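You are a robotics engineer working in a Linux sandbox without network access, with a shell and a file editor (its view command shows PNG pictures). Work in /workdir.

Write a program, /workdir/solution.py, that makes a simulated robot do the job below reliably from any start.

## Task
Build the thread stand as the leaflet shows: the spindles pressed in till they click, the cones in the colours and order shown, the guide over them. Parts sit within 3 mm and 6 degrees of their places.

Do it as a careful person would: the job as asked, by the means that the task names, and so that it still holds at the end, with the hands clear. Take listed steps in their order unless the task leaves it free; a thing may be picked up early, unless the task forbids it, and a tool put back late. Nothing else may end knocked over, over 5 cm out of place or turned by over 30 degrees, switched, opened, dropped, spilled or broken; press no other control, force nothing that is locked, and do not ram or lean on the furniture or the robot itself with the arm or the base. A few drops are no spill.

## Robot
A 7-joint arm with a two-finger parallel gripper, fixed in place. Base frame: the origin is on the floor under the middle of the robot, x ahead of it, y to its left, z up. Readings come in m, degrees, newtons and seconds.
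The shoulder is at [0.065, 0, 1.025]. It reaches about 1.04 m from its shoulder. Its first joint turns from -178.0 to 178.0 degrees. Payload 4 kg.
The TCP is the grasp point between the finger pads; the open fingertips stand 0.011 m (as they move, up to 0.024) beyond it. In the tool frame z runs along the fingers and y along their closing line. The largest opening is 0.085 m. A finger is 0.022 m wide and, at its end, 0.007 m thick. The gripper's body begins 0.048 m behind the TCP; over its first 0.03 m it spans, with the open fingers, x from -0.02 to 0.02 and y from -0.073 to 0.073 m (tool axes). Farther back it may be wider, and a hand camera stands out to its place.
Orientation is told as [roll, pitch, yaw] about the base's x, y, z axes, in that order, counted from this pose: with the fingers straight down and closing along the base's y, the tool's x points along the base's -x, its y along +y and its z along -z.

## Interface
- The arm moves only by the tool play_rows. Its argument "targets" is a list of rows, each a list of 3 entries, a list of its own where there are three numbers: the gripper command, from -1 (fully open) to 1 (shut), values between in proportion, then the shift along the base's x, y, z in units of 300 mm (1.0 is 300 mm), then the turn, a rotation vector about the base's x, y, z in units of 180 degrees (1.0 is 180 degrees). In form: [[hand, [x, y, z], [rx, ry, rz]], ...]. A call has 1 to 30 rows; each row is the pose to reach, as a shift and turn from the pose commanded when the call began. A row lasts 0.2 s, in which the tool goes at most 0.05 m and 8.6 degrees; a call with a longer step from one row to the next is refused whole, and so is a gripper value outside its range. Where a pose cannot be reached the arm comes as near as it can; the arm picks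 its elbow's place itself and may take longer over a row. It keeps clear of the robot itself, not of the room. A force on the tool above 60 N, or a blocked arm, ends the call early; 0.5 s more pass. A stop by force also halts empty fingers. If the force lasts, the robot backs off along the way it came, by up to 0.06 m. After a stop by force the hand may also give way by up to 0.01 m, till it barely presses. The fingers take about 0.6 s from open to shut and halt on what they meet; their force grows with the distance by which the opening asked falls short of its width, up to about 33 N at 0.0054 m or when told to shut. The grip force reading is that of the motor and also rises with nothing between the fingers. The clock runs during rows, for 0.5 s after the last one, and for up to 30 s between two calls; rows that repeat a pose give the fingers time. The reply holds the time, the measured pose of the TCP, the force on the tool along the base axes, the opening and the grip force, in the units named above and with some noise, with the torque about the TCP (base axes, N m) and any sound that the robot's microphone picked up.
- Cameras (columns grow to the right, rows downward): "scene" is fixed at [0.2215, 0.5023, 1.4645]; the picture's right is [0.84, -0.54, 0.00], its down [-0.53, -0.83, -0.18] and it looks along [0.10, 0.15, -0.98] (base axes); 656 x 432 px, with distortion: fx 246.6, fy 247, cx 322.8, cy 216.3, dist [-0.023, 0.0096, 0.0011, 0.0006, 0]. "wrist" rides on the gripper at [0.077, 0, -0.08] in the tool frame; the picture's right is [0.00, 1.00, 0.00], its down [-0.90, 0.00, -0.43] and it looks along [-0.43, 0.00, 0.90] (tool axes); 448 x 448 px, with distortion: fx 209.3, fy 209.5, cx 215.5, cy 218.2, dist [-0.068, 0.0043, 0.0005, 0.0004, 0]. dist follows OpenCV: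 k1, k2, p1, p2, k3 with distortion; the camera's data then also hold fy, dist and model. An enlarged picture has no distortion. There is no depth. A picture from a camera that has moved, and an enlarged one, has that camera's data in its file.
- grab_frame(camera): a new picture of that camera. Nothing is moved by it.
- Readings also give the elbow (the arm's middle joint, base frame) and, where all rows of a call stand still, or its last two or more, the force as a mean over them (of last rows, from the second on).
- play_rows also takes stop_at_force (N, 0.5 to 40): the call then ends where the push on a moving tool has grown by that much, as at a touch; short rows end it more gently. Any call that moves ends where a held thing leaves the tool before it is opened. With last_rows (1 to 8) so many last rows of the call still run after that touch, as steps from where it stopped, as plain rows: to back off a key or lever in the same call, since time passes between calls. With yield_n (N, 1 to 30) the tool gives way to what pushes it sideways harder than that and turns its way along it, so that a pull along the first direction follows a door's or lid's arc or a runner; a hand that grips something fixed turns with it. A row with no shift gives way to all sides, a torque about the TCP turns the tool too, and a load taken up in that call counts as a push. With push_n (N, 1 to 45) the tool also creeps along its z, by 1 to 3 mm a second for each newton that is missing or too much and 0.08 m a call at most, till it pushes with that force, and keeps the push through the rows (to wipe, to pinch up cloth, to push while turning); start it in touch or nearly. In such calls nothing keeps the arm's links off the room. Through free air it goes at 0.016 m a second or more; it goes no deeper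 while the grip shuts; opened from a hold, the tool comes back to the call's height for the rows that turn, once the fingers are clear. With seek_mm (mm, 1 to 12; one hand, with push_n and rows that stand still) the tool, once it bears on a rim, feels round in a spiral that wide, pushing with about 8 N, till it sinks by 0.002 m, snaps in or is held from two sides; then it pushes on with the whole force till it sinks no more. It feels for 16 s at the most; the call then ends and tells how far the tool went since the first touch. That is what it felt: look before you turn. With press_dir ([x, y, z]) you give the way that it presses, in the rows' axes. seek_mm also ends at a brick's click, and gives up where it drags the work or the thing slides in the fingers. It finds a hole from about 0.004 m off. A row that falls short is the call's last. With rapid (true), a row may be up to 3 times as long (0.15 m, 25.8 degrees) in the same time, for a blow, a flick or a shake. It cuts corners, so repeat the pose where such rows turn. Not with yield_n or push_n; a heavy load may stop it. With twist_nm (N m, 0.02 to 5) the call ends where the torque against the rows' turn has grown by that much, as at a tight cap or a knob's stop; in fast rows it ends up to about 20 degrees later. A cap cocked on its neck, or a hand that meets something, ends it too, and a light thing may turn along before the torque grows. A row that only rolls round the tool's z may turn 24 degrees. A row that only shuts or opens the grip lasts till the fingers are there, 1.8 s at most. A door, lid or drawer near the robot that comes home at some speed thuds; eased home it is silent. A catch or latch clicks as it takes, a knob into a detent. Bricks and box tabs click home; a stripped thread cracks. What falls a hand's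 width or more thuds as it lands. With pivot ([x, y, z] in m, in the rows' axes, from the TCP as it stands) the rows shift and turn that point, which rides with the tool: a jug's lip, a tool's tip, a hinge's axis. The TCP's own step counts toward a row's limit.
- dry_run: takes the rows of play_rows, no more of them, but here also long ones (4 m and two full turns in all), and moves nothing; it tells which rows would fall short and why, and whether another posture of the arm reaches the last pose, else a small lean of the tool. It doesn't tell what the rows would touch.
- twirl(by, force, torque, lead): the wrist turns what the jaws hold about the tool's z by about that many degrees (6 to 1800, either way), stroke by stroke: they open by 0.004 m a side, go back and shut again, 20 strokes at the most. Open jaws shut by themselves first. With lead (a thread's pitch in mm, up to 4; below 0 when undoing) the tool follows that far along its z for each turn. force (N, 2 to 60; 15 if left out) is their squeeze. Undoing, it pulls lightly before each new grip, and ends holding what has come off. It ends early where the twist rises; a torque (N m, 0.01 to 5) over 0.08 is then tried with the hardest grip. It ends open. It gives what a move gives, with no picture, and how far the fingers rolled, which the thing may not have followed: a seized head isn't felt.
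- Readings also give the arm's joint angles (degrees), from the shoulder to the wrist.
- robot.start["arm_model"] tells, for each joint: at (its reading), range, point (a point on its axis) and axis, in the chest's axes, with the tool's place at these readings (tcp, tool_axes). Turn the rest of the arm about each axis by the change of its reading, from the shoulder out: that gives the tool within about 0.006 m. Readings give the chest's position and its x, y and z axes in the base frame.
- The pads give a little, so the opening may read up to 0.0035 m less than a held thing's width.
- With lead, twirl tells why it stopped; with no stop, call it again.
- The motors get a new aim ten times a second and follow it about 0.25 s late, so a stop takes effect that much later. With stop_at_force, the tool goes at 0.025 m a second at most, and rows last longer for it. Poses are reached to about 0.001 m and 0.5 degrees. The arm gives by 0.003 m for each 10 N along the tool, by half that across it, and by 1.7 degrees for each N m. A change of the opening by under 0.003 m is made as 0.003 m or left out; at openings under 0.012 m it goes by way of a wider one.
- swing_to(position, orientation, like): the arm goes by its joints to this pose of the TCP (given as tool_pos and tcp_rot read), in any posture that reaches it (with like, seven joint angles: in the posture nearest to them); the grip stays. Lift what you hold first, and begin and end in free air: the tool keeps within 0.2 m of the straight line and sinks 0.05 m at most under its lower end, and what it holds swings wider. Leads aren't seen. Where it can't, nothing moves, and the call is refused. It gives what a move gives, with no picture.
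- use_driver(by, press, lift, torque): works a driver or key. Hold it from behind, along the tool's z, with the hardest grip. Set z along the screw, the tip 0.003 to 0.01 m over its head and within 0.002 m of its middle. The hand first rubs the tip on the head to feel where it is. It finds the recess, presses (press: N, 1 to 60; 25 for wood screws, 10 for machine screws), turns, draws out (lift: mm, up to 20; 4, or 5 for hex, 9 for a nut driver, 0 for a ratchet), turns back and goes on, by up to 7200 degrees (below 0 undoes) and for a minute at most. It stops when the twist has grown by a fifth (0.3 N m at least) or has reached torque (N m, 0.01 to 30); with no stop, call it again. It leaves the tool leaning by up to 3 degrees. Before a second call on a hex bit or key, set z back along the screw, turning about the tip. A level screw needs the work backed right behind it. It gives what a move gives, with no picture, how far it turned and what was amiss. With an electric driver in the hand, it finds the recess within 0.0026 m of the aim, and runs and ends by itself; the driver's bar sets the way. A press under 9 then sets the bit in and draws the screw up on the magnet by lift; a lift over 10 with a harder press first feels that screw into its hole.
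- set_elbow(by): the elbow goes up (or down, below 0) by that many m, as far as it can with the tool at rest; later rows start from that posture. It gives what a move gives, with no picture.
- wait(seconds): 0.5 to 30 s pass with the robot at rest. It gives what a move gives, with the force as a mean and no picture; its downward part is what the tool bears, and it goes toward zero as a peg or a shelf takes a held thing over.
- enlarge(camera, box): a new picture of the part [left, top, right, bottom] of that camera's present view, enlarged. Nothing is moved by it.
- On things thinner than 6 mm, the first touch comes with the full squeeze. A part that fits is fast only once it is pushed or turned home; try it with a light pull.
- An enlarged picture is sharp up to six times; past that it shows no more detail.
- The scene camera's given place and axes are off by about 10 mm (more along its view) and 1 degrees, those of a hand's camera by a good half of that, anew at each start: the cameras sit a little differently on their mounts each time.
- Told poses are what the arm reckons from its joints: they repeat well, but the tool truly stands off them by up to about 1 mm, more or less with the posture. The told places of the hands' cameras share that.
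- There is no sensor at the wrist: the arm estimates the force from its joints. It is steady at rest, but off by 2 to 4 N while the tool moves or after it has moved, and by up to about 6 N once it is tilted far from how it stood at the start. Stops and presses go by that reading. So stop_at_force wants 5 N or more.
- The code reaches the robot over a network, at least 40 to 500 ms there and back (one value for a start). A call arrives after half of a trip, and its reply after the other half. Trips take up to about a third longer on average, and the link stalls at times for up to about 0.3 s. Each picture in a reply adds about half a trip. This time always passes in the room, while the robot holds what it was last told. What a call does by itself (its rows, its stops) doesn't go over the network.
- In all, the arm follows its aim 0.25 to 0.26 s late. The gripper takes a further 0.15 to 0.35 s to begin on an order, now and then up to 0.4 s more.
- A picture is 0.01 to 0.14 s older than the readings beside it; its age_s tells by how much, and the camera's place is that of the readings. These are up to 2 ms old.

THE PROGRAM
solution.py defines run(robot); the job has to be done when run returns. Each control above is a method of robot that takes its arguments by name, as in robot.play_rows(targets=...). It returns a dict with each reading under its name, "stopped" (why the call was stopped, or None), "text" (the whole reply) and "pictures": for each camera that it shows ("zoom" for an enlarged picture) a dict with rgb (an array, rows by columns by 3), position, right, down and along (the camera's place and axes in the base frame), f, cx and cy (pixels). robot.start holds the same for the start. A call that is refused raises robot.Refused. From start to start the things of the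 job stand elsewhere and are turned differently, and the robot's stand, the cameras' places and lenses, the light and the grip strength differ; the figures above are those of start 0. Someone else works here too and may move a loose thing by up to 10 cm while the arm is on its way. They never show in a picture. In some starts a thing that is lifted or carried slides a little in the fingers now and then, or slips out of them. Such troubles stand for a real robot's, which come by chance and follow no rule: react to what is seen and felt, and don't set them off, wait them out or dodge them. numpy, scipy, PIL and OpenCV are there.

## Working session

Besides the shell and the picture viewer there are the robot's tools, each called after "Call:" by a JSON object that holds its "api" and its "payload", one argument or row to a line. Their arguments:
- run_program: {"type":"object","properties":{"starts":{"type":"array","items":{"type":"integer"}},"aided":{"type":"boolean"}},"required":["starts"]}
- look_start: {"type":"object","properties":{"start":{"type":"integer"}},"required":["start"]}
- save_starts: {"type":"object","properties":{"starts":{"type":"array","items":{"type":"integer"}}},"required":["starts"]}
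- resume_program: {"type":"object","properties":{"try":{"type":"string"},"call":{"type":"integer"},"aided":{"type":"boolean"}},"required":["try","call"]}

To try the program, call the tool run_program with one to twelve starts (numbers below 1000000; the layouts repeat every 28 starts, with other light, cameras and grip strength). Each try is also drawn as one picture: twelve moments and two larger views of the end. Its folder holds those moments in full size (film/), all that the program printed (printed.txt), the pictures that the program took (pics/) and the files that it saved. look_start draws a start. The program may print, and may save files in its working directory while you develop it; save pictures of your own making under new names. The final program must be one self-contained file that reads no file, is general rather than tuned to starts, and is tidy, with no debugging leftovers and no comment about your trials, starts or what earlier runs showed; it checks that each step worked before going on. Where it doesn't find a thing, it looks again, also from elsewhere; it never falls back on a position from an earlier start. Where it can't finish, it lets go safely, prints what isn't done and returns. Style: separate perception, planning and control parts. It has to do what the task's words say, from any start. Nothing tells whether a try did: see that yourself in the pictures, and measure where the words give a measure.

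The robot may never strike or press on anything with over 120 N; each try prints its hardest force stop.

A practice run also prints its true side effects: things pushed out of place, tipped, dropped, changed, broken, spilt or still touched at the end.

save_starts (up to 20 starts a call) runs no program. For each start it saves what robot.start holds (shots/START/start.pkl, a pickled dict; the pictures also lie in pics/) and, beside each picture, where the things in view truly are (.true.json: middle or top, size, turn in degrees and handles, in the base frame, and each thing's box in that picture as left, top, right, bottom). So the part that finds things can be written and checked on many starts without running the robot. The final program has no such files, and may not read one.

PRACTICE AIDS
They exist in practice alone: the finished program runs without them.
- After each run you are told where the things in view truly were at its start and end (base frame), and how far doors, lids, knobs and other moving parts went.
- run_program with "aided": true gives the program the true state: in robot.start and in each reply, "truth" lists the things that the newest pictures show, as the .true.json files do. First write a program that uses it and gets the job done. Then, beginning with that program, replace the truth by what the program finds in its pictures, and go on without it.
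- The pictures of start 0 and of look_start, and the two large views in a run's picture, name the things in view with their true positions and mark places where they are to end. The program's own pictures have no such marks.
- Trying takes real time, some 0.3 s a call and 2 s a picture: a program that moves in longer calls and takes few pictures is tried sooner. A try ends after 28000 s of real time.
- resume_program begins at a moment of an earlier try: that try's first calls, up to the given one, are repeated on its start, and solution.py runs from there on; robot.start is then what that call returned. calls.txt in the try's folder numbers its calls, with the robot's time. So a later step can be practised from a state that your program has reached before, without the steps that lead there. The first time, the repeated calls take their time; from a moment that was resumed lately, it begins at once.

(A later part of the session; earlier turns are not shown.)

```bash
cd /workdir && ls && wc -l src/*.py && cat src/a_geometry.py src/b_kit.py
```

```text
build.py
dev.py
dv.py
explore_lib.py
fake.py
harness.py
mont.py
pics
py
runs
shots
showlog.py
solution.py
src
start0
tab.py
tmp
  236 src/a_geometry.py
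  180 src/b_kit.py
  280 src/c_vision.py
  169 src/d_search.py
  293 src/e_planning.py
  126 src/f_control.py
   31 src/g_job.py
 1315 total
"""Builds the thread stand of the leaflet: spindles, cone holders, cones, mast and guide.

The file has five parts: geometry and the shapes of the kit, perception, planning, control, and the job.
Lengths are in metres and poses are 4 x 4 matrices in the robot's base frame unless a name says otherwise.
"""
import copy
import itertools
from collections import Counter
from dataclasses import dataclass, field
from functools import cached_property, lru_cache

import cv2
import numpy as np
from scipy.spatial.transform import Rotation

# ======================================================================================================
# Geometry
# ======================================================================================================

MM = 0.001
DEG = np.pi / 180
EX, EY, UP = np.eye(3)


def unit(v):
    return v / np.maximum(np.linalg.norm(v, axis=-1, keepdims=True), 1e-12)


def turn(rotvec):
    rotvec = np.array(rotvec, float)
    return Rotation.from_rotvec(rotvec.reshape(-1, 3)).as_matrix().reshape(rotvec.shape + (3,))


def turn_between(a, b):
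    """Rotation vector, in base axes, that takes the orientation of pose a to that of pose b."""
    return Rotation.from_matrix(b[..., :3, :3] @ np.swapaxes(a[..., :3, :3], -1, -2)).as_rotvec()


def angle_between(a, b):
    return np.arccos(np.clip(np.sum(unit(a) * unit(b), axis=-1), -1, 1))


def pose(place=(0, 0, 0), axes=np.eye(3)):
    place, axes = np.asarray(place, float), np.asarray(axes, float)
    out = np.zeros(np.broadcast_shapes(place.shape[:-1], axes.shape[:-2]) + (4, 4))
    out[..., :3, :3], out[..., :3, 3], out[..., 3, 3] = axes, place, 1
    return out


def inverse(frame):
    back = np.swapaxes(frame[..., :3, :3], -1, -2)
    return pose(-(back @ frame[..., :3, 3:])[..., 0], back)


def apply(frame, points):
    """Points of a frame (or of a stack of frames) in the outer axes."""
    points = np.asarray(points, float)
    if points.ndim == 1:
        return frame[..., :3, :3] @ points + frame[..., :3, 3]
    return points @ np.swapaxes(frame[..., :3, :3], -1, -2) + frame[..., None, :3, 3]


def shifted(frame, by):
    return pose(frame[..., :3, 3] + by, frame[..., :3, :3])


def raised(frame, by):
    """The frame moved along its own z."""
    return shifted(frame, by * frame[..., :3, 2])


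def nudge(step):
    """Pose of a small step: three shifts, then a rotation vector."""
    return pose(step[..., :3], turn(step[..., 3:]))


def step_of(frame):
    return np.r_[frame[:3, 3], Rotation.from_matrix(frame[:3, :3]).as_rotvec()]


def axes_from(z, x_hint):
    """Right-handed axes with the given z, and x as near to the hint as can be."""
    z = unit(np.asarray(z, float))
    y = unit(np.cross(z, x_hint))
    return np.stack([np.cross(y, z), y, np.broadcast_to(z, y.shape)], axis=-1)


def heading(angle):
    return np.stack([np.cos(angle), np.sin(angle), np.zeros_like(angle)], axis=-1)


def turn_about_z(angle):
    return pose(axes=turn(np.multiply.outer(angle, UP)))


class Box:
    """Convex piece given by its limits along x, y and z of a frame, in millimetres."""

    def __init__(self, xs, ys, zs, frame=np.eye(4)):
        low, high = np.array([xs, ys, zs], float).T * MM
        self.half = (high - low) / 2
        self.centre, self.axes = apply(frame, (low + high) / 2), frame[:3, :3]
        self.corners = apply(frame, list(itertools.product(*zip(low, high))))
        normals = np.vstack([self.axes.T, -self.axes.T])
        self.planes = np.c_[normals, -np.tile(self.half, 2) - normals @ self.centre]

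    def lines(self, _eye):
        return [(self.corners[i], self.corners[i | bit]) for i in range(8) for bit in (1, 2, 4) if not i & bit]

    def distance(self, points):
        return outside(np.abs((points - self.centre) @ self.axes) - self.half)

    def balls(self):
        radius = self.half.min()
        rows = [np.linspace(-h + radius, h - radius, int(np.ceil(h / radius - 0.3))) for h in self.half]
        centres = np.array(list(itertools.product(*rows))) @ self.axes.T + self.centre
        return np.vstack([np.c_[centres, np.full(len(centres), radius)], np.c_[self.corners, np.zeros(8)]])


class Frustum:
    """Convex piece of revolution about z, from (height, radius) to (height, radius), in millimetres."""

    def __init__(self, foot, head):
        (self.z0, self.r0), (self.z1, self.r1) = np.array([foot, head], float) * MM
        self.slope = (self.r1 - self.r0) / (self.z1 - self.z0)
        around = heading(np.arange(20) * np.pi / 10)
        self.corners = np.vstack([around * self.r0 + UP * self.z0, around * self.r1 + UP * self.z1])
        sides = np.c_[around - UP * self.slope, np.full(20, self.slope * self.z0 - self.r0)]
        self.planes = np.vstack([sides / np.hypot(1, self.slope), [0, 0, 1, -self.z1], [0, 0, -1, self.z0]])

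    def radius_at(self, z):
        return self.r0 + self.slope * (z - self.z0)

    def lines(self, eye):
        """The two straight lines of the outline as seen from the eye."""
        ratio = self.radius_at(eye[2]) / max(np.hypot(eye[0], eye[1]), 1e-9)
        if abs(ratio) >= 1:
            return []
        sides = heading(np.arctan2(eye[1], eye[0]) + np.arccos(ratio) * np.array([1, -1]))
        return [(side * self.r0 + UP * self.z0, side * self.r1 + UP * self.z1) for side in sides]

    def distance(self, points):
        z = points[..., 2]
        side = np.hypot(points[..., 0], points[..., 1]) - self.radius_at(np.clip(z, self.z0, self.z1))
        return outside(np.stack([side / np.hypot(1, self.slope), np.maximum(self.z0 - z, z - self.z1)], axis=-1))

    def balls(self):
        low, high = self.z0 + self.r0, self.z1 - self.r1
        z = np.linspace(low, high, int((high - low) / self.r1) + 2 if high > low else 0)
        rims = self.corners[::2] if self.r0 > 5 * MM else self.corners[::5]
        return np.vstack([np.c_[z[:, None] * UP, self.radius_at(z)], np.c_[rims, np.zeros(len(rims))]])


def outside(excess):
    """Signed distance from the amounts by which points exceed limits that are square to each other."""
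    return np.linalg.norm(np.maximum(excess, 0), axis=-1) + np.minimum(excess.max(-1), 0)


class Shape:
    """A union of convex pieces, with the edges by which it is recognised.

    outlined: pieces whose straight edges count; rings: circles about z (x, y, z, radius, in mm);
    loops: closed chains of straight edges (mm).
    """
    SAMPLES = 36

    def __init__(self, pieces, outlined=(), rings=(), loops=()):
        self.pieces, self.outlined = pieces, outlined
        self.rings = np.array(rings, float).reshape(-1, 1, 4) * MM
        loops = [np.array(loop, float) * MM for loop in loops]
        self.segments = [pair for loop in loops for pair in zip(loop, np.roll(loop, -1, axis=0))]
        self.corners = np.vstack([piece.corners for piece in pieces])
        self.low, self.high = self.corners.min(0), self.corners.max(0)
        self.middle = (self.low + self.high) / 2
        self.radius = np.linalg.norm(self.corners - self.middle, axis=1).max()

    @cached_property
    def balls(self):
        """Balls (x, y, z, radius) that stand in for the shape when it is tested against others."""
        return np.vstack([piece.balls() for piece in self.pieces])

    def distance(self, points):
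        return np.min([piece.distance(points) for piece in self.pieces], axis=0)

    def hides(self, eye, points, margin):
        """Which points lie behind the shape, grown by the margin, as seen from the eye (shape's frame)."""
        rays = (points - eye).T
        hidden = np.zeros(len(points), bool)
        for piece in self.pieces:
            gap = piece.planes[:, :3] @ eye + piece.planes[:, 3] - margin
            rate = piece.planes[:, :3] @ rays
            with np.errstate(divide="ignore", invalid="ignore"):
                at = -gap[:, None] / rate
            enter, leave = np.where(rate < 0, at, 0).max(0), np.where(rate >= 0, at, 1).min(0)
            hidden |= (0 < enter) & (enter < np.minimum(leave, 1))
        return hidden

    def edges(self, eye):
        """Points and directions along each edge (edges by samples by 3), as seen from the eye (shape's frame)."""
        ends = np.reshape(self.segments + [line for piece in self.outlined for line in piece.lines(eye)], (-1, 2, 3))
        start, span = ends[:, :1], ends[:, 1:] - ends[:, :1]
        around = heading(np.arange(self.SAMPLES) * 2 * np.pi / self.SAMPLES)
        straight = start + span * np.linspace(0.07, 0.93, self.SAMPLES)[:, None]
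        round_ = self.rings[..., :3] + self.rings[..., 3:] * around
        ways = [np.broadcast_to(unit(span), straight.shape), np.broadcast_to(np.cross(UP, around), round_.shape)]
        return np.concatenate([straight, round_]), np.concatenate(ways)


def clearance(balls, frames, bodies, enough=30 * MM):
    """For each frame, the least distance of its balls from the bodies (capped at `enough`)."""
    points = apply(frames, balls[:, :3])
    least = np.full(points.shape[:-1], enough)
    radii = np.broadcast_to(balls[:, 3], least.shape)
    flat = points.reshape(-1, 3)
    low, high, reach = flat.min(0), flat.max(0), enough + balls[:, 3].max()
    for shape, frame in bodies:
        corners = apply(frame, shape.corners)
        if (corners.min(0) > high + reach).any() or (corners.max(0) < low - reach).any():
            continue
        near = ((points > corners.min(0) - (enough + radii)[..., None])
                & (points < corners.max(0) + (enough + radii)[..., None])).all(-1)
        if near.any():
            least[near] = np.minimum(least[near], shape.distance(apply(inverse(frame), points[near])) - radii[near])
    return least.min(-1)


def lathe(profile):
    return [Frustum(a, b) for a, b in zip(profile, profile[1:]) if b[0] > a[0]]


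def rectangle(xs, ys, z):
    return [(xs[0], ys[0], z), (xs[1], ys[0], z), (xs[1], ys[1], z), (xs[0], ys[1], z)]


def square(half, z, y=0):
    return rectangle((-half, half), (y - half, y + half), z)
from a_geometry import *  # LINK

# ------------------------------------------------------------------------------------------------------
# The kit, its board and the hand (figures in millimetres)
# ------------------------------------------------------------------------------------------------------

# The base's frame: origin under its middle, x along the row of holes, y toward the socket.
HOLES = [(x, -15) for x in (-111, -37, 37, 111)]
SOCKET_Y = 38.4
BASE_TOP = 18
BASE_PLATE = Box((-155, 155), (-55, 55), (0, BASE_TOP))
BASE = Shape([BASE_PLATE, Box((-11.3, 11.3), (SOCKET_Y - 11.3, SOCKET_Y + 11.3), (BASE_TOP, 46))],
             rings=[(x, y, BASE_TOP, 4.5) for x, y in HOLES],
             loops=[rectangle((-155, 155), (-55, 55), BASE_TOP), square(11.3, 45, SOCKET_Y), square(7.3, 46, SOCKET_Y)])

# The job board and what is fixed on it, in the frame of the base that it carries.
BOARD = Box((-340, 340), (-218, 62), (-10, 0))
RACK = Box((173, 327), (15, 39), (0, 22))
RACK_HOLES = [(185.2 + 43 * k, 27, 0) for k in range(4)]
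RESTS = ([Box((x - 6, x + 6), (-108, -76), (0, 8)) for x in (-80, 80)] + [Box((-5, 5), (-147, -137), (0, 6))]
         + [Box((x - 7, x + 7), (-204, -187), (0, 26)) for x in (-75, 75)])
TABLE = Box((-390, 390), (-235, 282), (-40, -10))
FIXTURES = Shape([BOARD, RACK, *RESTS, Box((-520, 520), (-330, 420), (-60, -10))])
HEADROOM = Shape([Box((-450, 450), (-240, 330), (-10, 290))])

# The leaflet's frame: origin in the middle of its lower edge, y toward its back.
LEAFLET_FACE = pose(axes=turn(EX * 60 * DEG))
LEAFLET = Shape([Box((-210, 210), (0, 299), (-5, 0), LEAFLET_FACE), Box((-210, 210), (0, 193), (-6, 0)),
                 Box((-150, 150), (95, 170), (0, 160))],
                loops=[apply(LEAFLET_FACE, rectangle((-210, 210), (0, 299), 0))])
PICTURED_CONES = [(22, 63, 0), (39, 58, 0), (56, 53, 0), (74, 47, 0)]   # on its face, in the finished stand's picture

SPINDLE = Shape(lathe([(0, 3), (1, 4), (109, 4), (110, 3)]), outlined=lathe([(1, 4), (109, 4)]),
                rings=[(0, 0, 110, 3), (0, 0, 109, 4), (0, 0, 1, 4), (0, 0, 0, 3)])
HOLDER = Shape(lathe([(0, 29.9), (4, 29.9), (4, 16.4), (25, 16.4), (40, 12)]),
               outlined=lathe([(4, 16.4), (25, 16.4), (40, 12)]),
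               rings=[(0, 0, 0, 29.9), (0, 0, 4, 29.9), (0, 0, 40, 12), (0, 0, 40, 4.35), (0, 0, 0, 4.35)])
CONE = Shape(lathe([(0, 20), (6, 20), (6, 24), (10.5, 27.8), (98, 17), (102, 13.6), (102, 12.3), (110, 11.6)]),
             outlined=lathe([(10.5, 27.8), (98, 17)]),
             rings=[(0, 0, 110, 11.6), (0, 0, 110, 8.6), (0, 0, 10.5, 27.8), (0, 0, 0, 20), (0, 0, 0, 17)])
MAST = Shape([Box((-6, 6), (-6, 6), (1, 239)), Box((-5, 5), (-5, 5), (0, 240))],
             outlined=[Box((-6, 6), (-6, 6), (1, 239))], loops=[square(5, 0), square(5, 240)])
GUIDE_PIECES = [Box((-10.3, 10.3), (-10.3, 10.3), (0, 28)), Box((-6, 6), (-46, -10), (20, 28)),
                Box((-125, 125), (-61.3, -45.3), (20, 28))]
GUIDE = Shape(GUIDE_PIECES, outlined=GUIDE_PIECES, rings=[(x, -53.3, 28.4, r) for x, _ in HOLES for r in (5.6, 2.8)])


def fingertip(width):
    """How far the fingertips stand beyond the TCP at this opening (both in mm)."""
    return np.sqrt(57.5 ** 2 - (width / 2 - 5.7) ** 2) - 33


@lru_cache(maxsize=None)
def hand_shape(width):
    """The gripper, its camera and the wrist in the tool's frame, at an opening in whole millimetres."""
    def link(start, end, half_width, thickness):
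        start, end = np.r_[0, start], np.r_[0, end]
        frame = pose(start * MM, axes_from(end - start, EX))
        ends = (-thickness / 2, np.linalg.norm(end - start) + thickness / 2)
        return Box((-half_width, half_width), (-thickness / 2, thickness / 2), ends, frame)

    tip = fingertip(width)
    knuckle = np.array([width / 2 + 7.5, tip - 44.5])
    swing = 33.3 * DEG - np.arcsin((knuckle[0] - 13.2) / 57.5)
    crank = np.array([30.6, -83.5]) + 31.7 * np.array([np.cos(swing), np.sin(swing)])
    heel = knuckle + (18, -6.5)
    pieces = [Box((-19, 19), (-28, 28), (-62, -48)), Box((-20, 20), (-40, 40), (-80, -60)),
              Box((62, 93), (-15, 15), (-108, -74)),
              Box((20, 75), (-46, 46), (-172, -138)), *lathe([(-310, 47), (-135, 47), (-135, 39), (-78, 39)])]
    for side in ((1, 1), (-1, 1)):
        pieces += [Box((-11, 11), sorted([side[0] * width / 2, side[0] * (width / 2 + 7.5)]), (tip - 37.5, tip)),
                   link((knuckle + (1, 25)) * side, (knuckle + (2, 2)) * side, 12, 12),
                   link((knuckle + (5, 11)) * side, heel * side, 13.5, 13),
                   link(heel * side, crank * side, 13.5, 13),
                   link(np.multiply((13.2, -77.5), side), knuckle * side, 19.5, 13),
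                   link(np.multiply((30.6, -83.5), side), crank * side, 12, 16)]
    return Shape(pieces)


@dataclass(eq=False)
class Kind:
    """What all parts of one sort have in common. Their z points up when they are in place."""
    name: str
    shape: Shape
    turns: int              # how many turns about z look alike (0: all of them)
    reversible: bool        # whether either end may be the lower one
    rests: tuple            # tilts about x (degrees) at which it lies on a flat top
    holds: tuple            # (height, width) at which the fingers may take it, mm
    bites: tuple            # how far the fingertips may pass its axis when they come from the side, mm
    tilt: float             # best angle between the fingers' way and its axis, degrees
    entry: float            # travel from meeting its counterpart to sitting home, mm
    detail: float           # finest pixel that helps to measure it, mm


SPINDLES = Kind("spindle", SPINDLE, 0, True, (0, 90), ((98, 8),), (20, 2.6), 18, 13, 0.12)
HOLDERS = Kind("cone holder", HOLDER, 0, False, (0, 14, 116, 180), ((22, 33),), (20,), 28, 97, 0.25)
CONES = Kind("cone", CONE, 0, False, (0, 97), ((80, 41), (62, 45)), (20,), 20, 93, 0.6)
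MASTS = Kind("mast", MAST, 4, True, (90,), ((140, 12), (165, 12)), (10.5, 4.3), 58, 28, 0.2)
GUIDES = Kind("guide", GUIDE, 1, False, (0, 21.4, 180), ((18, 21),), (20,), 20, 20, 0.3)

CONE_COLOURS = ("white", "red", "yellow", "green", "blue")
KIT = ([(CONES, colour) for colour in CONE_COLOURS] + [(HOLDERS, "black")] * 4 + [(GUIDES, "teal"), (MASTS, "white")]
       + [(SPINDLES, "steel")] * 4)


@dataclass(eq=False)
class Part:
    kind: Kind
    colour: str
    pose: np.ndarray

    @property
    def middle(self):
        return apply(self.pose, self.kind.shape.middle)


@dataclass(eq=False)
class Seat:
    """The place of one part in the finished stand, relative to the base or to the part that carries it."""
    kind: Kind
    colour: str
    offset: np.ndarray
    carrier: "Seat" = None
    part: Part = None

    @property
    def name(self):
        return f"{self.colour} {self.kind.name}"


def stand_seats(cone_colours):
    """All seats in the order of the leaflet's steps; the colours are those of the cones from left to right."""
    spindles = [Seat(SPINDLES, "steel", pose(np.array([x, y, 5]) * MM)) for x, y in HOLES]
    holders = [Seat(HOLDERS, "black", pose(UP * 13 * MM), spindle) for spindle in spindles]
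    cones = [Seat(CONES, colour, pose(UP * 17 * MM), spindle) for spindle, colour in zip(spindles, cone_colours)]
    mast = Seat(MASTS, "white", pose(np.array([0, SOCKET_Y, BASE_TOP]) * MM))
    return spindles + holders + cones + [mast, Seat(GUIDES, "teal", pose(UP * 220 * MM), mast)]


@dataclass
class World:
    """What is known of the things on the table."""
    board: np.ndarray
    base: np.ndarray
    leaflet: np.ndarray = None
    parts: list = field(default_factory=list)
    seats: list = field(default_factory=list)
    surveyed: bool = False

    def fixtures(self):
        return [(FIXTURES, self.board), (BASE, self.base)]

    def things(self, *without):
        """Everything that stands on the table, as (shape, pose); room for the unknown where it is not yet surveyed."""
        if self.leaflet is None:
            return [(HEADROOM, self.board)]
        unknown = [] if self.surveyed else [(HEADROOM, shifted(self.board, -UP * 160 * MM))]
        return [(LEAFLET, self.leaflet), *unknown] + [(p.kind.shape, p.pose) for p in self.parts if p not in without]

    def bodies(self, *without):
        return self.fixtures() + self.things(*without)

    def loose(self):
        return [part for part in self.parts if all(seat.part is not part for seat in self.seats)]

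    def place_of(self, seat):
        return (self.base if seat.carrier is None else seat.carrier.part.pose) @ seat.offset

    def missing(self):
        """The parts of the kit whose place is unknown, as (kind, colour)."""
        return list((Counter(KIT) - Counter((part.kind, part.colour) for part in self.parts)).elements())

    def floor(self, points):
        """The height of the table, the board or the base under points."""
        heights = np.zeros(points.shape[:-1])
        for box, frame in ((TABLE, self.board), (BOARD, self.board), (BASE_PLATE, self.base)):
            local = apply(inverse(frame), points) - box.centre
            over = (np.abs(local) < box.half)[..., :2].all(-1) | (box is TABLE)
            heights[over] = frame[2, 3] + box.centre[2] + box.half[2]
        return heights
```

```bash
cd /workdir && cat src/c_vision.py
```

```text
from b_kit import *  # LINK

# ======================================================================================================
# Perception
# ======================================================================================================


@dataclass
class Camera:
    """A camera: the correction (in its own frame) of the pose that is told for it, and the logs of white paper in it."""
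    mount: np.ndarray = field(default_factory=lambda: np.eye(4))
    white: np.ndarray = None


class View:
    """One picture and what it takes to relate its pixels to the room."""

    def __init__(self, picture, camera, tool=None, hand=None):
        left, _, right = np.linalg.svd(np.column_stack([picture["right"], picture["down"], picture["along"]]))
        self.told = pose(picture["position"], left @ right)
        self.camera, self.tool = camera, tool
        self.covers = [] if hand is None else [(hand, tool)]
        self.focal = np.array([picture["f"], picture.get("fy", picture["f"])], float)
        self.centre = np.array([picture["cx"], picture["cy"]], float) - 0.5
        self.distortion = np.array(picture.get("dist", np.zeros(5)), float)
        self.rgb = np.asarray(picture["rgb"], np.float32)
        self.size = np.array(self.rgb.shape[1::-1])
        self.tone = cv2.GaussianBlur(255 * (self.rgb / 255) ** 0.75, (0, 0), 0.7)
        self.edge_maps = {}

    @property
    def pose(self):
        return self.told @ self.camera.mount

    @property
    def eye(self):
        return self.pose[:3, 3]

    def carried(self, tool, hand=None):
        """This view as if the tool that bears the camera had stood at another pose."""
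        other = copy.copy(self)
        other.told, other.tool = tool @ inverse(self.tool) @ self.told, tool
        other.covers = [(hand or self.covers[0][0], tool)]
        return other

    def project(self, points):
        """Pixels of points; those beside or behind the camera fall far outside the picture."""
        local = (points - self.eye) @ self.pose[:3, :3]
        x, y = np.moveaxis(np.clip(local[..., :2] / np.maximum(local[..., 2:], 1e-6), -1.9, 1.9), -1, 0)
        k1, k2, p1, p2, k3 = self.distortion
        r2 = x * x + y * y
        gain = 1 + np.minimum(r2, 3) * (k1 + np.minimum(r2, 3) * (k2 + r2 * k3))
        bent = [x * gain + 2 * p1 * x * y + p2 * (r2 + 2 * x * x), y * gain + p1 * (r2 + 2 * y * y) + 2 * p2 * x * y]
        return np.stack(bent, axis=-1) * self.focal + self.centre

    def on_level(self, pixels, height):
        """The points at a height that show at these pixels."""
        matrix = np.array([[self.focal[0], 0, self.centre[0]], [0, self.focal[1], self.centre[1]], [0, 0, 1]])
        flat = cv2.undistortPoints(np.asarray(pixels, float).reshape(-1, 1, 2), matrix, self.distortion)[:, 0]
        rays = np.c_[flat, np.ones(len(flat))] @ self.pose[:3, :3].T
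        return self.eye + rays * (height - self.eye[2]) / np.minimum(rays[:, 2:], -1e-3)

    def frames(self, pixels, border=2):
        return ((pixels >= border) & (pixels <= self.size - 1 - border)).all(-1)

    def pixel_size(self, point):
        return np.linalg.norm(point - self.eye) / self.focal[0]

    def shows(self, points, covers=()):
        """Which points lie in the picture, clear of the hand and of the given (shape, pose) pairs."""
        shown = self.frames(self.project(points))
        for shape, frame in [*self.covers, *covers]:
            rays, to_middle = points - self.eye, apply(frame, shape.middle) - self.eye
            nearest = np.clip(rays @ to_middle / (rays ** 2).sum(-1), 0, 1)[..., None] * rays
            doubtful = shown & (np.linalg.norm(nearest - to_middle, axis=-1) < shape.radius)
            if doubtful.any():
                back = inverse(frame)
                shown[doubtful] = ~shape.hides(apply(back, self.eye), apply(back, points[doubtful]), 0.4 * MM)
        return shown

    def sample(self, image, pixels):
        """Values of an image-sized array at pixels, which may be stacked in any way."""
        x, y = np.moveaxis(np.clip(np.rint(pixels), 0, self.size - 1).astype(int), -1, 0)
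        return image[y, x]

    @cached_property
    def grain(self):
        """Per pixel, the way across the edge there as a complex number of twice its angle, near 0 in flat places."""
        slope = cv2.Sobel(self.tone, cv2.CV_32F, 1, 0) / 8 + 1j * cv2.Sobel(self.tone, cv2.CV_32F, 0, 1) / 8
        doubled, power = (slope ** 2).sum(-1), (np.abs(slope) ** 2).sum(-1)
        real, imaginary, power = (cv2.GaussianBlur(a, (0, 0), 0.8) for a in (doubled.real, doubled.imag, power))
        return (real + 1j * imaginary) / (power + 12)

    @cached_property
    def logs(self):
        return np.log(cv2.GaussianBlur(self.rgb, (0, 0), 0.8) + 6)

    def edge_near(self, pixels, across, slack):
        """How clearly an edge with the given way across it passes within `slack` pixels, from 0 to 1."""
        slack = int(min(slack, 16))
        if slack not in self.edge_maps:
            disc = cv2.getStructuringElement(cv2.MORPH_ELLIPSE, (2 * slack + 1, 2 * slack + 1))
            fits = [(self.grain * np.exp(-1j * k * np.pi / 6)).real.astype(np.float32) for k in range(12)]
            self.edge_maps[slack] = np.stack([cv2.dilate(np.maximum(fit, 0) ** 3, disc) for fit in fits])
        x, y = np.moveaxis(np.clip(np.rint(pixels), 0, self.size - 1).astype(int), -1, 0)
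        way = np.rint(np.arctan2(across[..., 1], across[..., 0]) * 12 / np.pi).astype(int) % 12
        return self.edge_maps[slack][way, y, x] * self.frames(pixels)


class Outline:
    """The edge points of a shape at a pose that a view shows, with their pixels and the ways across them."""

    def __init__(self, view, shape, frame, covers=()):
        eye = apply(inverse(frame), view.eye)
        local, ways = shape.edges(eye)
        facing = ~shape.hides(eye, local.reshape(-1, 3), -0.4 * MM).reshape(local.shape[:2])
        shown = facing.copy()
        shown[facing] = view.shows(apply(frame, local[facing]), covers)
        gaps = np.linalg.norm(np.diff(view.project(apply(frame, local)), axis=1), axis=-1).mean(1)
        stride = np.ceil(np.maximum(shown.sum(1) / 18, 2 / (gaps + 1e-6))).astype(int)[:, None]
        kept = shown & (np.cumsum(shown, axis=1) % stride == stride // 2)
        self.view, self.share, self.local = view, shown.sum() / max(facing.sum(), 1), local[kept]
        points = apply(frame, self.local)
        self.pixels = view.project(points)
        self.along = unit(view.project(points + ways[kept] @ frame[:3, :3].T * 1e-4) - self.pixels)
        self.across = self.along[:, ::-1] * (1, -1)
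        self.pixel_size = view.pixel_size(apply(frame, shape.middle))
        self.offsets = self.strengths = None

    def seek(self, reach):
        """Notes for each point the strongest edges of the picture that run its way within reach (m)."""
        span = int(np.clip(reach / self.pixel_size, 2, 40))
        steps = np.arange(-span - 1, span + 1.1, 0.5)
        strip = (self.pixels[:, None, None] + self.across[:, None, None] * steps[:, None, None]
                 + self.along[:, None, None] * np.array([-1.2, 0, 1.2])[:, None]).astype(np.float32)
        strip = strip.reshape(len(strip), -1, 2)
        tones = cv2.remap(self.view.tone, strip, None, cv2.INTER_LINEAR, borderMode=cv2.BORDER_REPLICATE)
        tones = tones.reshape(len(strip), len(steps), 3, 3)
        rise = np.linalg.norm((tones[:, 2:] - tones[:, :-2]).mean(2), axis=-1)
        drift = np.linalg.norm(tones[:, 1:-1, 2] - tones[:, 1:-1, 0], axis=-1) / 2.4
        before, here, after = rise[:, :-2], rise[:, 1:-1], rise[:, 2:]
        peaks = np.where((here >= before) & (here > after) & (here > 2.5 + 1.5 * drift[:, 1:-1]), here, 0)
        places = steps[2:-2] + 0.25 * np.clip((before - after) / np.minimum(before - 2 * here + after, -1e-6), -2, 2)
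        best = np.argsort(-peaks, axis=1)[:, :4]
        self.offsets, self.strengths = np.take_along_axis(places, best, 1), np.take_along_axis(peaks, best, 1)

    def misfit(self, frame, tolerance):
        """Per point: its place, its distance from the likeliest edge (pixels), that distance's gradient, a weight."""
        points = apply(frame, self.local)
        moved = self.view.project(points[None] + np.vstack([np.zeros(3), np.eye(3) * 1e-5])[:, None])
        across = ((moved - self.pixels) * self.across).sum(-1)
        errors = across[0][:, None] - self.offsets
        scale = max(tolerance / self.pixel_size, 0.45)
        weights = np.sqrt(self.strengths / (self.strengths + 25)) / (1 + (errors / scale) ** 2) ** 2
        pick = np.arange(len(points)), weights.argmax(1)
        noise = np.hypot(0.5 * scale, 0.15 * MM / self.pixel_size)
        return points, errors[pick], (across[1:] - across[0]).T / 1e-5, weights[pick] / (2 * noise) ** 2

    def support(self):
        """Per point, how well the picture bears it out, from -1 (an edge runs across it) to 1."""
        way = self.across[:, 0] + 1j * self.across[:, 1]
        return (self.view.sample(self.view.grain, self.pixels) * np.conj(way) ** 2).real


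def outlines(views, shape, frame, covers=(), reach=None):
    found = [Outline(view, shape, frame, covers) for view in views]
    found = [outline for outline in found if len(outline.local) >= 5]
    if reach:
        for outline in found:
            outline.seek(reach)
    return found


def support(views, shape, frame, covers=()):
    """How well the views bear out a shape at a pose (0 if they don't show it), and the most of it that one shows."""
    seen = outlines(views, shape, frame, covers)
    if not seen:
        return 0.0, 0.0
    return np.concatenate([outline.support() for outline in seen]).mean(), max(outline.share for outline in seen)


class Guess:
    """Where a thing is expected: a pose, and how far off it may be.

    spread: three shifts (mm) and three turns (degrees) in the frame `about`; a point stands for level axes there.
    """

    def __init__(self, frame, spread, about):
        self.frame = frame
        self.spread = np.array(spread, float) * np.repeat([MM, DEG], 3)
        self.about = about if np.ndim(about) == 2 else pose(about)

    def at(self, steps):
        return self.about @ nudge(steps) @ inverse(self.about) @ self.frame

    def play(self, shape):
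        """About how far the shape's points may be from where they are expected."""
        arm = np.linalg.norm(apply(self.frame, shape.middle) - self.about[:3, 3]) + 0.6 * shape.radius
        return np.hypot(self.spread[:3].max(), arm * self.spread[3:].max())


def scan(views, shape, guess, covers, count=4):
    """A few distinct steps from the guess at which the shape's edges lie near edges of the views."""
    seen = outlines(views, shape, guess.frame, covers)
    random = np.random.default_rng(0)
    steps = random.normal(size=(1500, 6))
    play = guess.play(shape)
    for slack in 0.4 / 2 ** np.arange(max(3, np.log2(play / (3 * MM)))):
        frames, scores = guess.at(steps * guess.spread), -0.002 * (steps ** 2).sum(1)
        for outline in seen:
            some = slice(None, None, len(outline.local) * len(seen) // 120 + 1)
            pixels = outline.view.project(apply(frames, outline.local[some]))
            near = outline.view.edge_near(pixels, outline.across[some], slack * play / outline.pixel_size)
            scores += near.mean(1) / len(seen)
        best = distinct(steps[np.argsort(-scores)[:300]], 2 * slack, 24, guess, shape, play)
        steps = np.vstack([best, np.repeat(best, 30, axis=0) + random.normal(size=(30 * len(best), 6)) * slack])
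    return best[:count] * guess.spread


def distinct(steps, share, count, guess, shape, play):
    """The first steps, in units of the guess's spread, that put the shape at places apart from each other."""
    ends = apply(guess.at(steps * guess.spread), [shape.low, shape.high])
    kept, left = [], np.ones(len(steps), bool)
    while left.any() and len(kept) < count:
        kept.append(left.argmax())
        left &= np.linalg.norm(ends - ends[kept[-1]], axis=-1).max(1) > share * play
    return steps[kept]


def refine(views, shape, guess, covers, step, reach):
    """The step from the guess, near the given one, at which the shape's edges best match the views."""
    stiffness, axes = np.diag(1 / guess.spread ** 2), guess.about[:3, :3]
    while reach > 0.4 * MM:
        seen = outlines(views, shape, guess.at(step), covers, reach)
        for tolerance in reach * np.array([0.6, 0.4, 0.3, 0.2]):
            matrix, pull, frame = stiffness.copy(), stiffness @ step, guess.at(step)
            for outline in seen:
                points, errors, gradients, weights = outline.misfit(frame, tolerance)
                rows = np.c_[gradients @ axes, np.cross(points - apply(guess.about, step[:3]), gradients) @ axes]
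                matrix += rows.T @ (rows * weights[:, None])
                pull += rows.T @ (errors * weights)
            step = step - np.linalg.solve(matrix, pull)
        reach /= 2.2
    return step


def locate(views, shape, guess, covers=()):
    """The pose near the guess that the views bear out best, and how well they do."""
    reach = np.clip(0.4 * guess.play(shape), 1.2 * MM, 4 * MM)
    found = []
    for step in [np.zeros(6), *scan(views, shape, guess, covers)]:
        step = refine(views, shape, guess, covers, step, reach)
        borne = support(views, shape, guess.at(step), covers)[0]
        found.append((borne - 0.004 * ((step / guess.spread) ** 2).sum(), borne, guess.at(step)))
    _, borne, frame = max(found, key=lambda entry: entry[0])
    return frame, borne


def calibrate(views, base, covers=()):
    """Corrects the mount of the views' camera together with the base's pose, which is returned."""
    camera = views[0].camera
    stiffness = np.diag(1 / np.r_[[8 * MM] * 3, [1 * DEG] * 3, [50 * MM] * 3, 0.05 * DEG, 0.05 * DEG, 5 * DEG] ** 2)
    apart = [locate([view], BASE, Guess(base, (8, 8, 8, 0.7, 0.7, 1), base), covers)[0] for view in views]
    for tolerances in ((30, 15, 8, 4, 2, 1), (1.5, 1, 0.6, 0.4), (0.6, 0.4, 0.3, 0.2)):
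        seen = [outline for view, frame in zip(views, apart) for outline in outlines([view], BASE, frame, covers, 2 * MM)]
        for tolerance in tolerances:
            matrix = stiffness.copy()
            pull = stiffness @ np.r_[step_of(camera.mount), np.zeros(3), np.cross(UP, base[:3, 2])]
            for outline in seen:
                points, errors, gradients, weights = outline.misfit(base, tolerance * MM)
                eye, axes = outline.view.eye, outline.view.pose[:3, :3]
                rows = np.c_[-gradients @ axes, -np.cross(points - eye, gradients) @ axes,
                             gradients, np.cross(points - base[:3, 3], gradients)]
                matrix += rows.T @ (rows * weights[:, None])
                pull += rows.T @ (errors * weights)
            step = -np.linalg.solve(matrix, pull)
            camera.mount = camera.mount @ nudge(step[:6])
            base = pose(base[:3, 3] + step[6:9], turn(step[9:]) @ base[:3, :3])
        apart = [base] * len(views)
    return base
```

```bash
cd /workdir && cat src/d_search.py
```

```text
from c_vision import *  # LINK


def find_base(view):
    """The base's pose from one picture, by its colour, its size and its edges; None if it doesn't show."""
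    logs = np.log(cv2.GaussianBlur(view.rgb, (0, 0), 1) + 8)
    red, green, blue = np.moveaxis(logs - np.median(logs - logs.mean(-1, keepdims=True), axis=(0, 1)), -1, 0)
    found = []
    for least in (0.12, 0.25):
        teal = (np.minimum(green, blue) - red > least) & (np.abs(blue - green) < 0.22)
        teal = cv2.morphologyEx(teal.astype(np.uint8), cv2.MORPH_OPEN, np.ones((3, 3)))
        blobs = sorted(cv2.findContours(teal, cv2.RETR_EXTERNAL, cv2.CHAIN_APPROX_NONE)[0], key=cv2.contourArea)
        for blob in blobs[-4:]:
            rim = view.on_level(blob[:, 0], view.eye[2] - 1) - view.eye
            middle, sides, angle = cv2.minAreaRect(rim[:, :2].astype(np.float32))
            if not 2.1 * min(sides) < max(sides) < 3.5 * min(sides):
                continue
            top = view.eye + np.r_[middle, -1] * 2 * BASE_PLATE.half[0] / max(sides)
            for yaw in angle + 90 * (sides[1] > sides[0]) + np.array([0, 180]):
                frame = pose(top - UP * BASE_TOP * MM, turn(UP * yaw * DEG))
                found.append(locate([view], BASE, Guess(frame, (6, 6, 15, 1, 1, 2), frame)))
    frame, borne = max(found, key=lambda entry: entry[1], default=(None, 0))
    return pose(frame[:3, 3], axes_from(UP, frame[:3, 0])) if borne > 0.55 else None


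# Colours against white paper: the logs of red over green, of blue over green and of the brightness.
PALETTE = [("wood", 0.17, -0.35, -0.4), ("wood", 0.25, -0.42, -0.9), ("table", -0.15, -0.07, -0.4),
           ("table", -0.17, -0.09, -0.9), ("teal", -0.36, 0.07, -0.35), ("black", 0.02, 0.0, -1.35),
           ("white", 0.02, -0.03, -0.15), ("red", 0.8, -0.1, -1.1), ("yellow", 0.2, -0.8, -0.7),
           ("green", -0.42, -0.36, -1.2), ("blue", -0.24, 0.38, -1.2)]


def colour_names(logs):
    """The palette's nearest name for each colour, given as logs of its share of white."""
    weights = np.array([1, 1, 0.27], np.float32)
    seen = np.stack([logs[..., 0] - logs[..., 1], logs[..., 2] - logs[..., 1], logs.mean(-1)], axis=-1) * weights
    misses = [((seen - np.float32(colour) * weights) ** 2).sum(-1) for _, *colour in PALETTE]
    return np.array([name for name, *_ in PALETTE])[np.argmin(misses, axis=0)]


def find_leaflet(views, base):
    """The pose of the leaflet that stands behind the base; None if it doesn't show."""
    expected = base @ pose(np.array([30, 100, -4]) * MM)
    frame, borne = locate(views, LEAFLET, Guess(expected, (50, 25, 0.5, 0.1, 0.1, 4), expected))
    return frame if borne > 0.6 else None


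def on_leaflet(leaflet, spots):
    return apply(leaflet @ LEAFLET_FACE, np.asarray(spots) * MM)


def paper_white(views, leaflet):
    """The logs of the colour of the leaflet's bare paper."""
    points = on_leaflet(leaflet, [(x, y, 0) for x in range(-200, 201, 10) for y in range(10, 291, 10)])
    logs = np.vstack([view.sample(view.logs, view.project(points[view.shows(points)])) for view in views])
    return np.median(logs[logs.mean(1) > np.median(logs.mean(1))], axis=0)


def read_cone_order(view, leaflet):
    """The cones' colours from left to right in the leaflet's picture of the stand; None if they aren't clear."""
    white = paper_white([view], leaflet)
    patches = np.array(PICTURED_CONES)[:, None] + [(x, y, 0) for x in range(-3, 4) for y in range(-6, 7, 2)]
    readings = []
    for offset in itertools.product(range(-6, 7, 2), (-4, 0, 4), (0,)):
        points = on_leaflet(leaflet, patches + offset)
        if view.shows(points).all():
            names = colour_names(view.sample(view.logs, view.project(points)) - white)
            shares = np.array([(names == colour).mean(1) for colour in CONE_COLOURS])
            readings.append((shares.max(0).min(), [CONE_COLOURS[i] for i in shares.argmax(0)]))
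    clear, order = max(readings, default=(0, []))
    return order if clear > 0.7 and len(set(order)) == len(HOLES) else None


@lru_cache(maxsize=None)
def rest_pattern(kind, tilt):
    """A part lying on the origin at a tilt: its pose, points inside it (the first near its middle), points beside it."""
    shape, axes = kind.shape, turn(EX * tilt * DEG)
    frame = pose(np.r_[-(axes @ shape.middle)[:2], -(shape.corners @ axes[2]).min()], axes)
    cloud = np.random.default_rng(0).uniform(shape.low - 14 * MM, shape.high + 14 * MM, (30000, 3))
    depth = shape.distance(cloud)
    inside = apply(frame, cloud[depth < -1.5 * MM][:200])
    anchor = inside[np.linalg.norm(inside - inside.mean(0), axis=1).argmin()]
    beside = apply(frame, cloud[(6 * MM < depth) & (depth < 14 * MM)][:400])
    back = inverse(frame)
    beside = beside[~shape.hides(apply(back, UP * 10), apply(back, beside - UP * 0.3), 5 * MM)]
    centred = -anchor * (1, 1, 0)
    return shifted(frame, centred), np.vstack([anchor, inside[:19]]) + centred, beside[:14] + centred


class Search:
    """Finds parts that rest on the table, by their colours and then by their edges in a few views."""
    PITCH = 6 * MM

    def __init__(self, views, world):
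        self.views, self.world = views, world
        self.names = [colour_names(view.logs - view.camera.white) for view in views]
        xs, ys = np.meshgrid(*(np.arange(low, high, self.PITCH) for low, high in TABLE.corners[[0, -1], :2].T))
        self.grid = apply(world.board, np.stack([xs, ys, 0 * xs], axis=-1))
        self.grid[..., 2] = world.floor(self.grid) + 3 * MM

    def telling_pixels(self, view, colour):
        """Where a view shows the table, and nothing that is known and could be taken for a part of this colour."""
        columns, rows = np.meshgrid(*(np.arange(3, size, 6) for size in view.size))
        points = view.on_level(np.stack([columns, rows], axis=-1), self.world.board[2, 3] + 2 * MM)
        shown = view.shows(points, self.world.things() + [(BASE, self.world.base)] * (colour == "teal"))
        if colour in ("white", "black", "steel"):
            shown &= TABLE.distance(apply(inverse(self.world.board), points - UP * 20 * MM)) < 0
        shown = cv2.erode(shown.reshape(rows.shape).astype(np.uint8), np.ones((2, 2)))
        return cv2.resize(shown, tuple(view.size), interpolation=cv2.INTER_NEAREST)

    def tints(self, colour):
        """For each view, how much its pixels look like the colour, and which of them count."""
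        return [(cv2.GaussianBlur(np.float32(names == colour.replace("steel", "white")), (0, 0), 1),
                 self.telling_pixels(view, colour)) for view, names in zip(self.views, self.names)]

    def share(self, tints, points):
        """How much the views show a colour at sets of points (along the last axis but one)."""
        total, count = 0, 0.25 * points.shape[-2]
        for view, (tint, telling) in zip(self.views, tints):
            pixels = view.project(points)
            shown = view.sample(telling, pixels) * view.frames(pixels)
            total, count = total + (view.sample(tint, pixels) * shown).sum(-1), count + shown.sum(-1)
        return total / count

    def likely_poses(self, kind, tints, tilt):
        """Poses at one tilt, apart from each other, that the colours speak for, with their scores, the best first."""
        frame, inside, beside = rest_pattern(kind, tilt)
        here = self.share(tints, (self.grid + inside[0])[..., None, :]).ravel()
        count = 60 if kind.turns else 1 if tilt % 180 == 0 else 8 if tilt < 45 else 36
        spots = self.grid.reshape(-1, 3)[np.argsort(-here)[:min(12000 // count, (here > 0.2).sum())]]
        frames = pose(spots[:, None], turn(np.arange(count)[:, None] * UP * 2 * np.pi / count)).reshape(-1, 4, 4)
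        scores = self.share(tints, apply(frames, inside)) - 0.6 * self.share(tints, apply(frames, beside))
        frames, scores = frames[scores > 0.15] @ frame, scores[scores > 0.15]
        ends = apply(frames, kind.shape.middle + np.outer([-1, 1], UP * kind.shape.middle[2]))
        while scores.max(initial=0) > 0:
            best = scores.argmax()
            yield scores[best], frames[best]
            scores = scores * (np.linalg.norm(ends - ends[best], axis=-1).max(1) > 28 * MM)

    def edge_score(self, shape, frame):
        seen = outlines(self.views, shape, frame, [(LEAFLET, self.world.leaflet)])
        near = [line.view.edge_near(line.pixels, line.across, 3 * MM / line.pixel_size) for line in seen]
        return np.concatenate(near).mean() if near else 0

    def is_free(self, kind, frame):
        return clearance(kind.shape.balls, frame, self.world.things()) > -6 * MM

    def guesses(self, kind, colour, count):
        """Where to look closer for so many parts of a kind and colour, each with its colour score."""
        if kind is SPINDLES:
            for hole in RACK_HOLES:
                frame = self.world.board @ pose(np.array(hole) * MM)
                yield 1.0, Guess(frame, (1, 1, 1, 1, 1, 0.1), frame)
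        tints = self.tints(colour)
        likely = [(score + self.edge_score(kind.shape, frame) + 0.1 * (tilt == kind.rests[0]), score, frame)
                  for tilt in kind.rests
                  for score, frame in itertools.islice(self.likely_poses(kind, tints, tilt), 4 + 2 * count)]
        for _, score, frame in sorted(likely, key=lambda entry: -entry[0])[:2 + 3 * count]:
            yield score, Guess(frame, (5, 5, 6, 6, 6, 5), apply(frame, kind.shape.middle))

    def find(self, kind, colour, count):
        """Adds up to so many parts of a kind and colour to the world."""
        found = [(score, *locate(self.views, kind.shape, guess, self.world.bodies()))
                 for score, guess in self.guesses(kind, colour, count) if self.is_free(kind, guess.frame)]
        for score, frame, borne in sorted(found, key=lambda entry: -0.3 * entry[0] - entry[2]):
            if count and borne > 0.45 and self.is_free(kind, frame):
                self.world.parts.append(Part(kind, colour, frame))
                self.world.parts[-1].dbg = (borne, score)
                count -= 1
```

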